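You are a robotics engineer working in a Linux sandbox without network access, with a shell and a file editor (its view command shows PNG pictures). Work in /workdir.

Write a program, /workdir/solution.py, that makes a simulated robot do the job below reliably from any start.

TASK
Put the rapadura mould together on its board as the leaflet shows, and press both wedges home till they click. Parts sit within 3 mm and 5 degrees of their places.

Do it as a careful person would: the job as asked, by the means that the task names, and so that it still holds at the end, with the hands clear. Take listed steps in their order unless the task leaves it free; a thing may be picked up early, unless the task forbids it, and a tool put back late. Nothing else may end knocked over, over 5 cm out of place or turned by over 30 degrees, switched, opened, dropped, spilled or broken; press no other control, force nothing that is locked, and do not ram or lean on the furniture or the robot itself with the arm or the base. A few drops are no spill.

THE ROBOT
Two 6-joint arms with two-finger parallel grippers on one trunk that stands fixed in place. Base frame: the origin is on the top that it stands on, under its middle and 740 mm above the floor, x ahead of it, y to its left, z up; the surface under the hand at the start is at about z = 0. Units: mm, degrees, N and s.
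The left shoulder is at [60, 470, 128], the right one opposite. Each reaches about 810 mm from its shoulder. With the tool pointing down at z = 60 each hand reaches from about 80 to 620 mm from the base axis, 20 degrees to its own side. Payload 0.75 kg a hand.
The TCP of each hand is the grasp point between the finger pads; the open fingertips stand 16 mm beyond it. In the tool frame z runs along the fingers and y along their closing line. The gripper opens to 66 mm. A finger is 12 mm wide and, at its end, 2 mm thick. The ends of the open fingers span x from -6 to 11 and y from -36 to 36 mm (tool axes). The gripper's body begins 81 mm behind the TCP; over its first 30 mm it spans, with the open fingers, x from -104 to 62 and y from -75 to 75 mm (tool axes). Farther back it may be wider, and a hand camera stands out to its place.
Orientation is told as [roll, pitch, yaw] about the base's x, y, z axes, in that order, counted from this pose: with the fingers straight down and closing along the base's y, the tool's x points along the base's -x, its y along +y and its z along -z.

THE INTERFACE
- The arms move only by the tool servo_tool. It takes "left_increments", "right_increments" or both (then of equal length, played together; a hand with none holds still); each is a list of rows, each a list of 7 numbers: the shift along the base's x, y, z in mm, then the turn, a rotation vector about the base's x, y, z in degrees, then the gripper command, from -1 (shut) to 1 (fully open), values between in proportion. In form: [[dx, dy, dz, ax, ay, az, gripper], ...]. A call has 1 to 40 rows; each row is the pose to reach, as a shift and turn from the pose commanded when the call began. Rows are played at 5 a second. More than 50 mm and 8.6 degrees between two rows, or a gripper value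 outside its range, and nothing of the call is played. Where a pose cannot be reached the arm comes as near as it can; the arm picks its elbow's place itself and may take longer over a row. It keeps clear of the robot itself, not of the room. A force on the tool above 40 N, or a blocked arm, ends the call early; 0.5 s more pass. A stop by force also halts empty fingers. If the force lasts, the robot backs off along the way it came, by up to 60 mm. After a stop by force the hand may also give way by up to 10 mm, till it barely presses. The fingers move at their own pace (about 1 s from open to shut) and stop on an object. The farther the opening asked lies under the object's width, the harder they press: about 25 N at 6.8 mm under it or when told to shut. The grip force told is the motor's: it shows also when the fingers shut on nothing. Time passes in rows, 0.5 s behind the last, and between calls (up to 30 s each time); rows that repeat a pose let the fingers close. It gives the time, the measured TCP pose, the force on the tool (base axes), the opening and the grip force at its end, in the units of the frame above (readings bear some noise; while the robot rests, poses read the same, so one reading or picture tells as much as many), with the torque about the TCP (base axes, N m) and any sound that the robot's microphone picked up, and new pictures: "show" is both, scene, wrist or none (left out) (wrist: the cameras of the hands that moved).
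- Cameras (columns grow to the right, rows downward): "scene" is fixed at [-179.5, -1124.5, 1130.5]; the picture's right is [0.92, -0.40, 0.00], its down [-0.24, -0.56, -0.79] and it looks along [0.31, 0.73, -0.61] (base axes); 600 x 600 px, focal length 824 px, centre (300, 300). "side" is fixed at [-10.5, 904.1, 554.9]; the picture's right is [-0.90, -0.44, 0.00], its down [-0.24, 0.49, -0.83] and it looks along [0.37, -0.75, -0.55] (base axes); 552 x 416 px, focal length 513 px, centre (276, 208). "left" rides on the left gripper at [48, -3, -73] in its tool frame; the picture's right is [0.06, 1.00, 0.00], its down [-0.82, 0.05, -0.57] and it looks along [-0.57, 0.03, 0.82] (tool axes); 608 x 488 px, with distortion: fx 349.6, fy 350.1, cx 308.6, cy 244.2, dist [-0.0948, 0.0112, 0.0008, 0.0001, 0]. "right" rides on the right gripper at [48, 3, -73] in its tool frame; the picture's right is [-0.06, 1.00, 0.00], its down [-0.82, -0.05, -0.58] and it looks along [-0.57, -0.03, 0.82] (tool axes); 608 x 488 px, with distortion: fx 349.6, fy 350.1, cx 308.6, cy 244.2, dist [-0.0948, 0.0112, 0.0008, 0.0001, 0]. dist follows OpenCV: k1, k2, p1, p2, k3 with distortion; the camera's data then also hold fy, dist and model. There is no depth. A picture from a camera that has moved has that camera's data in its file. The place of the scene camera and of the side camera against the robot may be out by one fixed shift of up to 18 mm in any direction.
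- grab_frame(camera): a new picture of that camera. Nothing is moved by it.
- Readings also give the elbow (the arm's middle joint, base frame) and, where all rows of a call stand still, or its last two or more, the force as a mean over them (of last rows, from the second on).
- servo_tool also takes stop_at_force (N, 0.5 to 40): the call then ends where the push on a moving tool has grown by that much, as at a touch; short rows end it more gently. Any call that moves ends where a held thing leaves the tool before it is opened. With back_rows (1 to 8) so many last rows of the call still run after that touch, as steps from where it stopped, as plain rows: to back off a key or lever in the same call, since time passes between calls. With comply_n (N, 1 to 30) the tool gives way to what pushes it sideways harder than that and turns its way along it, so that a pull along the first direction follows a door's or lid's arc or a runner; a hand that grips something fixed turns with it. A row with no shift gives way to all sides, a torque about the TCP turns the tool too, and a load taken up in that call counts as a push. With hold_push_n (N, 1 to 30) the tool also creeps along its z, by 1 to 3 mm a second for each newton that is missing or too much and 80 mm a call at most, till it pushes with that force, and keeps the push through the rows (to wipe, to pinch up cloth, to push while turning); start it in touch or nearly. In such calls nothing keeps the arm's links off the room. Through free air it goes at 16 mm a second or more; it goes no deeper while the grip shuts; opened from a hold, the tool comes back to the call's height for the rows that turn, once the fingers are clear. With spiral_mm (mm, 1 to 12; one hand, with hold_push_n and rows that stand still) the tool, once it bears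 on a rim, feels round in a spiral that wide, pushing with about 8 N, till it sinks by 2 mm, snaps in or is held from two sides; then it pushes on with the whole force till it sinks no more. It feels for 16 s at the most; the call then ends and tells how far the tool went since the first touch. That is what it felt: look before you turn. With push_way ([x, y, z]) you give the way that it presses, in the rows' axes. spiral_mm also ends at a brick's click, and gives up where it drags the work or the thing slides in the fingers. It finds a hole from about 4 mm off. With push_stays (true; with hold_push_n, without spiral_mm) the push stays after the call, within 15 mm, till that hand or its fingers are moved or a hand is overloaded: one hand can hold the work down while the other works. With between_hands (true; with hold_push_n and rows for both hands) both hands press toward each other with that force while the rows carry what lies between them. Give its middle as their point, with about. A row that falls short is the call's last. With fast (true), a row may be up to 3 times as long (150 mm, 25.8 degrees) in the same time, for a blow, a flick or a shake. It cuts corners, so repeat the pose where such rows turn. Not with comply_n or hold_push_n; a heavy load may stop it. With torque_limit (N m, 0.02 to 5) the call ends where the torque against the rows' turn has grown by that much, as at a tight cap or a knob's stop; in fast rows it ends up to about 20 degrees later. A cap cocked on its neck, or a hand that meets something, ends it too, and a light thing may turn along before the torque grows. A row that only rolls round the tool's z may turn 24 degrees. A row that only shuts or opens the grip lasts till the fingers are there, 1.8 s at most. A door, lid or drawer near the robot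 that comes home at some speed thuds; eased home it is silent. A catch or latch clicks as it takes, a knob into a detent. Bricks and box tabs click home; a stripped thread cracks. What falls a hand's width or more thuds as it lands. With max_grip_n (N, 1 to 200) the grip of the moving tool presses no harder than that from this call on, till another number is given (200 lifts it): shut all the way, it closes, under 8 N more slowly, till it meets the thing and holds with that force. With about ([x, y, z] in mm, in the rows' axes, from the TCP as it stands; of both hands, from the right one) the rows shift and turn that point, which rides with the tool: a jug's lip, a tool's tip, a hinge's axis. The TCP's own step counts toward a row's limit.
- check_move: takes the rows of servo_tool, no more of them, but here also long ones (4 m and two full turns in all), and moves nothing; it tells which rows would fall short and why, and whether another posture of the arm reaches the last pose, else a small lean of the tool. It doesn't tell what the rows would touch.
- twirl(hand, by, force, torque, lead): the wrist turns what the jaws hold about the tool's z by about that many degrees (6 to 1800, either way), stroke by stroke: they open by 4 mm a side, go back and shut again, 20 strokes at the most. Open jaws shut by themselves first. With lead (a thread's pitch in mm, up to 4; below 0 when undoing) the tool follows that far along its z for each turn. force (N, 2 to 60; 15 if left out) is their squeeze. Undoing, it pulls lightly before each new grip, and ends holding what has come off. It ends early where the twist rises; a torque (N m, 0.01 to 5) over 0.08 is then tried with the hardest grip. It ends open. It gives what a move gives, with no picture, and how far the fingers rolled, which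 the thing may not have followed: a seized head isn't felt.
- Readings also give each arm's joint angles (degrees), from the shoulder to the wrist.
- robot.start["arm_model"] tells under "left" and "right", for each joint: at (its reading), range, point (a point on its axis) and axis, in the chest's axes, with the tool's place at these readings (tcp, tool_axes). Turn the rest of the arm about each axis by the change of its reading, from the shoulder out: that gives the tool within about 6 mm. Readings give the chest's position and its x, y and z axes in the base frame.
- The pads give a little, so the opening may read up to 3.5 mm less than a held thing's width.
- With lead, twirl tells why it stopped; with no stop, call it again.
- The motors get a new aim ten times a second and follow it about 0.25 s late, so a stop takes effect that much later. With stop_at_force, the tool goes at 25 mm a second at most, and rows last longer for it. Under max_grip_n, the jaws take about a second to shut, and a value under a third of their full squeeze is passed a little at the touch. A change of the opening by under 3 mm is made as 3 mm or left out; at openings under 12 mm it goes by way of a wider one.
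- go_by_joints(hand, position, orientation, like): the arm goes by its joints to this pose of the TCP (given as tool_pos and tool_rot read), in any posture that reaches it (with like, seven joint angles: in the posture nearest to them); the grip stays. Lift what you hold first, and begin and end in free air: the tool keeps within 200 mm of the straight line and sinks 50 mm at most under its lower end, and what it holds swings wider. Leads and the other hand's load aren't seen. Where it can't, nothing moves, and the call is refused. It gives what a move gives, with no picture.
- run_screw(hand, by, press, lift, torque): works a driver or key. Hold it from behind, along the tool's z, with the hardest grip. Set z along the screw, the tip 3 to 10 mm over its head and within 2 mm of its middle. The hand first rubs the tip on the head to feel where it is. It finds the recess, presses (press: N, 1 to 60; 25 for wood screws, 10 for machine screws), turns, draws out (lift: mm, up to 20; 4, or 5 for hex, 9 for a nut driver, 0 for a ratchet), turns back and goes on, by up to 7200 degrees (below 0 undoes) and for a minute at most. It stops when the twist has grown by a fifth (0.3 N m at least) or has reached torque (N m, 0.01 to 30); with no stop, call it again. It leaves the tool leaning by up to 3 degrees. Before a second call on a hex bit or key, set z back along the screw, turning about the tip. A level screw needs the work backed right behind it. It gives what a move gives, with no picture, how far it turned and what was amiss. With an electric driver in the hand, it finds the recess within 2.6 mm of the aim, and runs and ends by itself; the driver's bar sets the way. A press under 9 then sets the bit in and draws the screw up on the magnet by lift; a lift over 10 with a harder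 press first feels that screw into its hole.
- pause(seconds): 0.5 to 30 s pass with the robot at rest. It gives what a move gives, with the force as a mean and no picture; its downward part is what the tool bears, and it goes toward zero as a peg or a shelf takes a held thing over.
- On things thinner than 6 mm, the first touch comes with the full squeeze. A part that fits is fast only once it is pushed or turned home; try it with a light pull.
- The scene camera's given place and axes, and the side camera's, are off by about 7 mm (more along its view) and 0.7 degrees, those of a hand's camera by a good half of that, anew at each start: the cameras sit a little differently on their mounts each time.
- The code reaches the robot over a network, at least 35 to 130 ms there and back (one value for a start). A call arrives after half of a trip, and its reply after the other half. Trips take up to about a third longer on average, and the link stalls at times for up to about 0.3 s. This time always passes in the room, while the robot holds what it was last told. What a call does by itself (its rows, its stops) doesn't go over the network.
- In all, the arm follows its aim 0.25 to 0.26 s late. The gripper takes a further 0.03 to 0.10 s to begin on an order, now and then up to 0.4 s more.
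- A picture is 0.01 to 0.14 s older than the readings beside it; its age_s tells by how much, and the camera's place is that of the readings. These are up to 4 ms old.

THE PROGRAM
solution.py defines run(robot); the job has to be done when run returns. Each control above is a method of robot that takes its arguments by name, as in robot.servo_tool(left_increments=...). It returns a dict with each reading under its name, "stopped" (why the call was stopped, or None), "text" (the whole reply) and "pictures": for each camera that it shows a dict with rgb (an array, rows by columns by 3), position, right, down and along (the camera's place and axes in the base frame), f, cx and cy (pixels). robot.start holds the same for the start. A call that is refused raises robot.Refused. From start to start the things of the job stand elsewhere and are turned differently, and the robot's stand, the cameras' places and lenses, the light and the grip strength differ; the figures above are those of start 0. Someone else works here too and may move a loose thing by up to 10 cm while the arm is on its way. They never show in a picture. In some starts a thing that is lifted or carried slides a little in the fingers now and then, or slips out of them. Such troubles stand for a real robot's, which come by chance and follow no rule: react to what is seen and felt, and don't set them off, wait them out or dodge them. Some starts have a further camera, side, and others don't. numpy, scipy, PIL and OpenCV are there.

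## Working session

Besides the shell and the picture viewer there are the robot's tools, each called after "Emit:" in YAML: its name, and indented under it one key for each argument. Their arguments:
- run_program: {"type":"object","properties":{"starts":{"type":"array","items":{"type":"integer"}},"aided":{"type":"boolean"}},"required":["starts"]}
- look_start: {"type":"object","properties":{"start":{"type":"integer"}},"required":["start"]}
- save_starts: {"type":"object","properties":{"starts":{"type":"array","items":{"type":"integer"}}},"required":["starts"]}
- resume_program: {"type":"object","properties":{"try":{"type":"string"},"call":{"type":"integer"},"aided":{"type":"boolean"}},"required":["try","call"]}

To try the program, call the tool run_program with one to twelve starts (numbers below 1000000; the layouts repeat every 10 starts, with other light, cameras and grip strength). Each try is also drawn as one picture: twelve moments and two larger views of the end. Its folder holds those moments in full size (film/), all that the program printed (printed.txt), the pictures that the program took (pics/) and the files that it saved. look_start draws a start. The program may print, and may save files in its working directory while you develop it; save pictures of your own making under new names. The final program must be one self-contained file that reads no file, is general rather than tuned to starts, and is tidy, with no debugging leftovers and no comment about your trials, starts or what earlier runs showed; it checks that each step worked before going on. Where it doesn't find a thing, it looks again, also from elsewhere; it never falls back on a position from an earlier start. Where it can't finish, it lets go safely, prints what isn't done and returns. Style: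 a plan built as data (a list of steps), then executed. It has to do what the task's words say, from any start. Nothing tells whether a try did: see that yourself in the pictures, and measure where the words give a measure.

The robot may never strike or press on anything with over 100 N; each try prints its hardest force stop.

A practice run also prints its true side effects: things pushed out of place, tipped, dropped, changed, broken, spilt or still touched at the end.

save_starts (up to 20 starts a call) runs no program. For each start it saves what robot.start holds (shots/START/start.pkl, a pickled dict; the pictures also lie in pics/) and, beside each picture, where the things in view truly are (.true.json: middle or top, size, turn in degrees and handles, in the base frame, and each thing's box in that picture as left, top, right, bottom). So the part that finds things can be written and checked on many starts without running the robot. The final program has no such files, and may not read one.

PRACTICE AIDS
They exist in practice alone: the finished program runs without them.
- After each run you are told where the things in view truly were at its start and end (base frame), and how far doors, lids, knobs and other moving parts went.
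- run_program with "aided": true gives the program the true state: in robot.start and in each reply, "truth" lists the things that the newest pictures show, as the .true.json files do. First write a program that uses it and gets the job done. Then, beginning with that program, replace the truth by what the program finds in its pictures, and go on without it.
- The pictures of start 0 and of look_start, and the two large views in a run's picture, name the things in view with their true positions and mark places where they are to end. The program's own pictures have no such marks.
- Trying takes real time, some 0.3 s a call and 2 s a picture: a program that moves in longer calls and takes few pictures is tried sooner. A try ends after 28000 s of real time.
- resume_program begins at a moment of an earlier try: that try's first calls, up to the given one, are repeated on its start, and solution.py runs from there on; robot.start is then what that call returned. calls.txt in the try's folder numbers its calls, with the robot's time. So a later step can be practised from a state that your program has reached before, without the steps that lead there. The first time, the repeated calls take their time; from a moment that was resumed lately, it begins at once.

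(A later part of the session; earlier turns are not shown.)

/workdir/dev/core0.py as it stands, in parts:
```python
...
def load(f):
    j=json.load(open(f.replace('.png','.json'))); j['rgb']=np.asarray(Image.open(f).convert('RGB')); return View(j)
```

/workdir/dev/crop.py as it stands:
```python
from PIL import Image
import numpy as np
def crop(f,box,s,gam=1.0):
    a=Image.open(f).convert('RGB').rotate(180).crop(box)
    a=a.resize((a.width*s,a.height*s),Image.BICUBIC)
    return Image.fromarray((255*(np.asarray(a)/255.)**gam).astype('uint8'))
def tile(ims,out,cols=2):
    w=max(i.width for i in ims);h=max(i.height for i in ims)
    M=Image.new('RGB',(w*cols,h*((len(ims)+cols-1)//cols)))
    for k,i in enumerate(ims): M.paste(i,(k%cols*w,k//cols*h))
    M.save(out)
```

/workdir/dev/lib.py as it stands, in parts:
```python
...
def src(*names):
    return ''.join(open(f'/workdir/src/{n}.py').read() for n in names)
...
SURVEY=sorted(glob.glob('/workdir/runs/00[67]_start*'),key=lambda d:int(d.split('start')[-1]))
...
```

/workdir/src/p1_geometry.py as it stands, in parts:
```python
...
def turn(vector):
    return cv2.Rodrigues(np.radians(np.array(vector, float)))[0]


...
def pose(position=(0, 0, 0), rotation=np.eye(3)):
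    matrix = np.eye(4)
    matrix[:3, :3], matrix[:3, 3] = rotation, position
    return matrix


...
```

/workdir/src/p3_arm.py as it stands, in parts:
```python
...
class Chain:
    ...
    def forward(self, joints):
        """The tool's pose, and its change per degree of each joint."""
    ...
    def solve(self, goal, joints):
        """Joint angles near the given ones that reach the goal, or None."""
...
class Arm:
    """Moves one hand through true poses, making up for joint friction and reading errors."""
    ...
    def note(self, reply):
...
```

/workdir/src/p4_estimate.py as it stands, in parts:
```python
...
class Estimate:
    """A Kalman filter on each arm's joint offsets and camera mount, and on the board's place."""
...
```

```bash
cd /workdir; cat > dev/stiff.py <<'E'
from lib import *
exec(src('p1_geometry','p2_shapes','p2_vision','p3_arm','p4_estimate'))
rows=[]
for d in SURVEY+sorted(glob.glob('runs/00[589]*')):
    if not os.path.exists(d+'/log.pkl'): continue
    log=pickle.load(open(d+'/log.pkl','rb'))
    st=log[0][2]
    class Rb: start=dict(st)
    est=Estimate(); A={s:Arm(Rb,s,est) for s in ('left','right')}
    R={'left':[],'right':[]}
    for name,kw,o in log[1:]:
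        if name!='servo_tool': continue
        for s,a in A.items():
            if s+'_increments' in kw:
                r=np.array(kw[s+'_increments'][-1]); a.aim=pose(a.aim[:3,3]+r[:3],turn(r[3:6])@a.aim[:3,:3]); a.note(o)
                if o['stopped']: a.aim=a.reading; continue
                c=a.chain.solve(a.aim,a.joints)
                if c is None: continue
                J=a.chain.forward(a.joints)[1]
                tau=np.degrees(J[:3].T@a.force)/1000+J[3:].T@np.array(o[s+'_wrist_torque'])
                if abs(c-a.joints).max()<4: R[s].append((c-a.joints,tau))
    for s in R:
        if len(R[s])>4:
            x=np.array(R[s]); rows.append(x-x.mean(0))
            if len(x)>20: print(d,s,len(x),[round(np.polyfit(x[:,0,j],x[:,1,j],1)[0],3) for j in range(6)],x[:,1].mean(0),x[:,0].mean(0))
X=np.concatenate(rows)
for j in range(6): print(j,np.polyfit(X[:,0,j],X[:,1,j],1)[0].round(3),np.corrcoef(X[:,0,j],X[:,1,j])[0,1].round(2),X[:,0,j].std().round(2),X[:,1,j].std().round(3))
E
python3 dev/stiff.py; python3 - <<'E'
import pickle
log=pickle.load(open('/workdir/runs/003_start0/log.pkl','rb'))
for n,kw,o in log:
    if o.get('stopped'): print(n,[k for k in o],o['text'][:1500]); break
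for n,kw,o in log:
    if n=='grab_frame': print(n,[k for k in o],o['text'][:500]); break
E
```

```text
runs/008_start1 left 60 [np.float64(-0.556), np.float64(0.34), np.float64(-4.462), np.float64(-0.486), np.float64(-2.898), np.float64(-0.073)] [-0.07  0.24  0.15 -0.03  0.01  0.  ] [ 0.01 -0.94 -0.34  0.05 -0.16  0.05]
runs/008_start5 left 60 [np.float64(-0.36), np.float64(0.434), np.float64(-4.26), np.float64(-0.426), np.float64(-2.895), np.float64(-0.044)] [ 0.02  0.2   0.09  0.02 -0.01 -0.  ] [ 0.09 -0.83 -0.44 -0.   -0.1   0.04]
runs/008_start7 left 60 [np.float64(-0.215), np.float64(0.225), np.float64(-3.179), np.float64(-0.421), np.float64(-1.908), np.float64(-0.053)] [-0.01  0.2   0.06  0.01 -0.04  0.  ] [ 0.   -0.68 -0.56  0.   -0.03  0.03]
runs/008_start9 left 60 [np.float64(-0.459), np.float64(0.108), np.float64(-3.107), np.float64(-0.405), np.float64(-2.488), np.float64(-0.065)] [-0.01  0.16 -0.04 -0.   -0.09 -0.  ] [ 0.11 -0.89 -0.38 -0.   -0.08  0.12]
0 -0.245 -0.3 0.26 0.218
1 0.186 0.32 0.93 0.534
2 -2.92 -0.77 0.55 2.087
3 -0.369 -0.47 0.2 0.155
4 -1.292 -0.31 0.34 1.447
5 -0.028 -0.29 0.3 0.029Traceback (most recent call last):
  File "<stdin>", line 3, in <module>
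ValueError: too many values to unpack (expected 3)
```

```bash
cd /workdir; python3 - <<'E'
import pickle
log=pickle.load(open('/workdir/runs/003_start0/log.pkl','rb'))
for e in log:
    o=e[-1] if isinstance(e[-1],dict) else e[2]
    if isinstance(o,dict) and o.get('stopped'): print([k for k in o],o['text'][:1500]); break
print([type(x) for x in log[1]])
log=pickle.load(open('/workdir/runs/010_start4/log.pkl','rb'))
print(set(e[2]['text'][:260] for e in log[1:12]))
E
cat runs/003_start0/solution.py | tail -40 | cut -c1-220; cat runs/010_start4/printed.txt | head -40
```

```text
    shot(R,[440,-118,100],[0,20,0])
    shot(R,[495,-230,100],[0,0,90])
    shot(R,[300,-150,80],[0,0,0])
    shot(R,[300,-150,70],[0,-20,0])
    shot(R,[380,-60,120],[0,0,90])
    shot(R,[380,-10,75],[0,0,90])
    shot(R,[340,-10,75],[0,0,60])
    shot(R,[300,20,75],[0,0,20])
    shot(R,[300,-250,200],[0,0,0])
    # board close
    shot(L,[380,330,200],[0,0,-90])
    shot(L,[380,260,80],[0,0,-90])
    shot(L,[340,250,80],[0,0,-90])
    shot(L,[420,250,80],[0,0,-90])
    shot(L,[380,160,65],[0,0,-90])
    shot(L,[380,70,80],[0,0,-90])
    shot(L,[350,50,80],[0,0,-60])
    shot(L,[330,25,80],[0,0,0])
    shot(L,[380,25,80],[0,0,0])
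    shot(L,[330,260,80],[0,0,0])
    shot(L,[380,260,80],[0,0,0])
    shot(L,[380,260,150],[0,0,0])
    shot(L,[440,570,80],[0,0,-80])
    shot(L,[380,560,80],[0,0,-80])
    shot(L,[444,538,150],[0,0,13],g=0.0,hold=3)
    shot(L,[444,538,70],[0,0,13])
    shot(L,[444,538,32],[0,0,13])
    shot(L,[444,538,32],[0,0,13],g=-1,hold=5)
    shot(L,[444,538,120],[0,0,13])
    shot(L,[380,300,120],[0,0,-45])
    shot(L,[380,150,110],[0,0,-90],show='both')
    shot(L,[380,150,90],[0,0,-90],show='both')
    shot(L,[440,150,90],[0,0,-90],show='both')
    shot(L,[380,300,120],[0,0,-45],show='none')
    shot(L,[444,538,120],[0,0,13],show='none')
    shot(L,[444,538,32],[0,0,13],show='none')
    shot(L,[444,538,32],[0,0,13],g=0,hold=5,show='none')
    shot(L,[444,538,150],[0,0,13])
    shot(L,[444,538,150],[0,0,13],g=-1,hold=5)
    pickle.dump(log,open('log.pkl','wb'))
R -240 BB......  BB......  BB......  BB......  BBBB....  B.......
R -200 BBB.....  BBB.....  BBB.....  BB......  BBBBB...  BB......
R -160 BBB.....  BBB.....  BBB.....  BBB.....  BBBBB...  BB......
R -120 BBBB....  BBBB....  BBB.....  BBB.....  BBBBBB..  BBB.....
R  -80 BBBB....  BBBB....  BBBB....  BBBB....  BBBBBB..  BBB.....
R  -40 BBBBB...  BBBBB...  BBBB....  BBBB....  BBBBBBB.  BBBB....
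R    0 BBBBB...  BBBBB...  BBBBB...  BBBBB...  BBBBBBB.  BBBB....
R   40 BBBBB...  BBBBB...  BBBBB...  BBBBB...  BBBBBBBB  BBBBB...
L  -80 BBBBBB..  BBBBBB..  BBBBBB..  BBBBBB..  BBBBBB..
L  -40 BBBBB...  BBBBB...  BBBBB...  BBBBB...  BBBBB...
L    0 BBBBB...  BBBBB...  BBBBB...  BBBBB...  BBBBB...
L   40 BBBB....  BBBB....  BBBB....  BBBB....  BBBB....
L   80 BBBB....  BBBB....  BBBB....  BBBB....  BBBB....
L  120 BBBB....  BBBB....  BBB.....  BBBB....  BBB.....
L  160 BBB.....  BBB.....  BBB.....  BBB.....  BBB.....Traceback (most recent call last):
  File "<stdin>", line 4, in <module>
KeyError: -1
```

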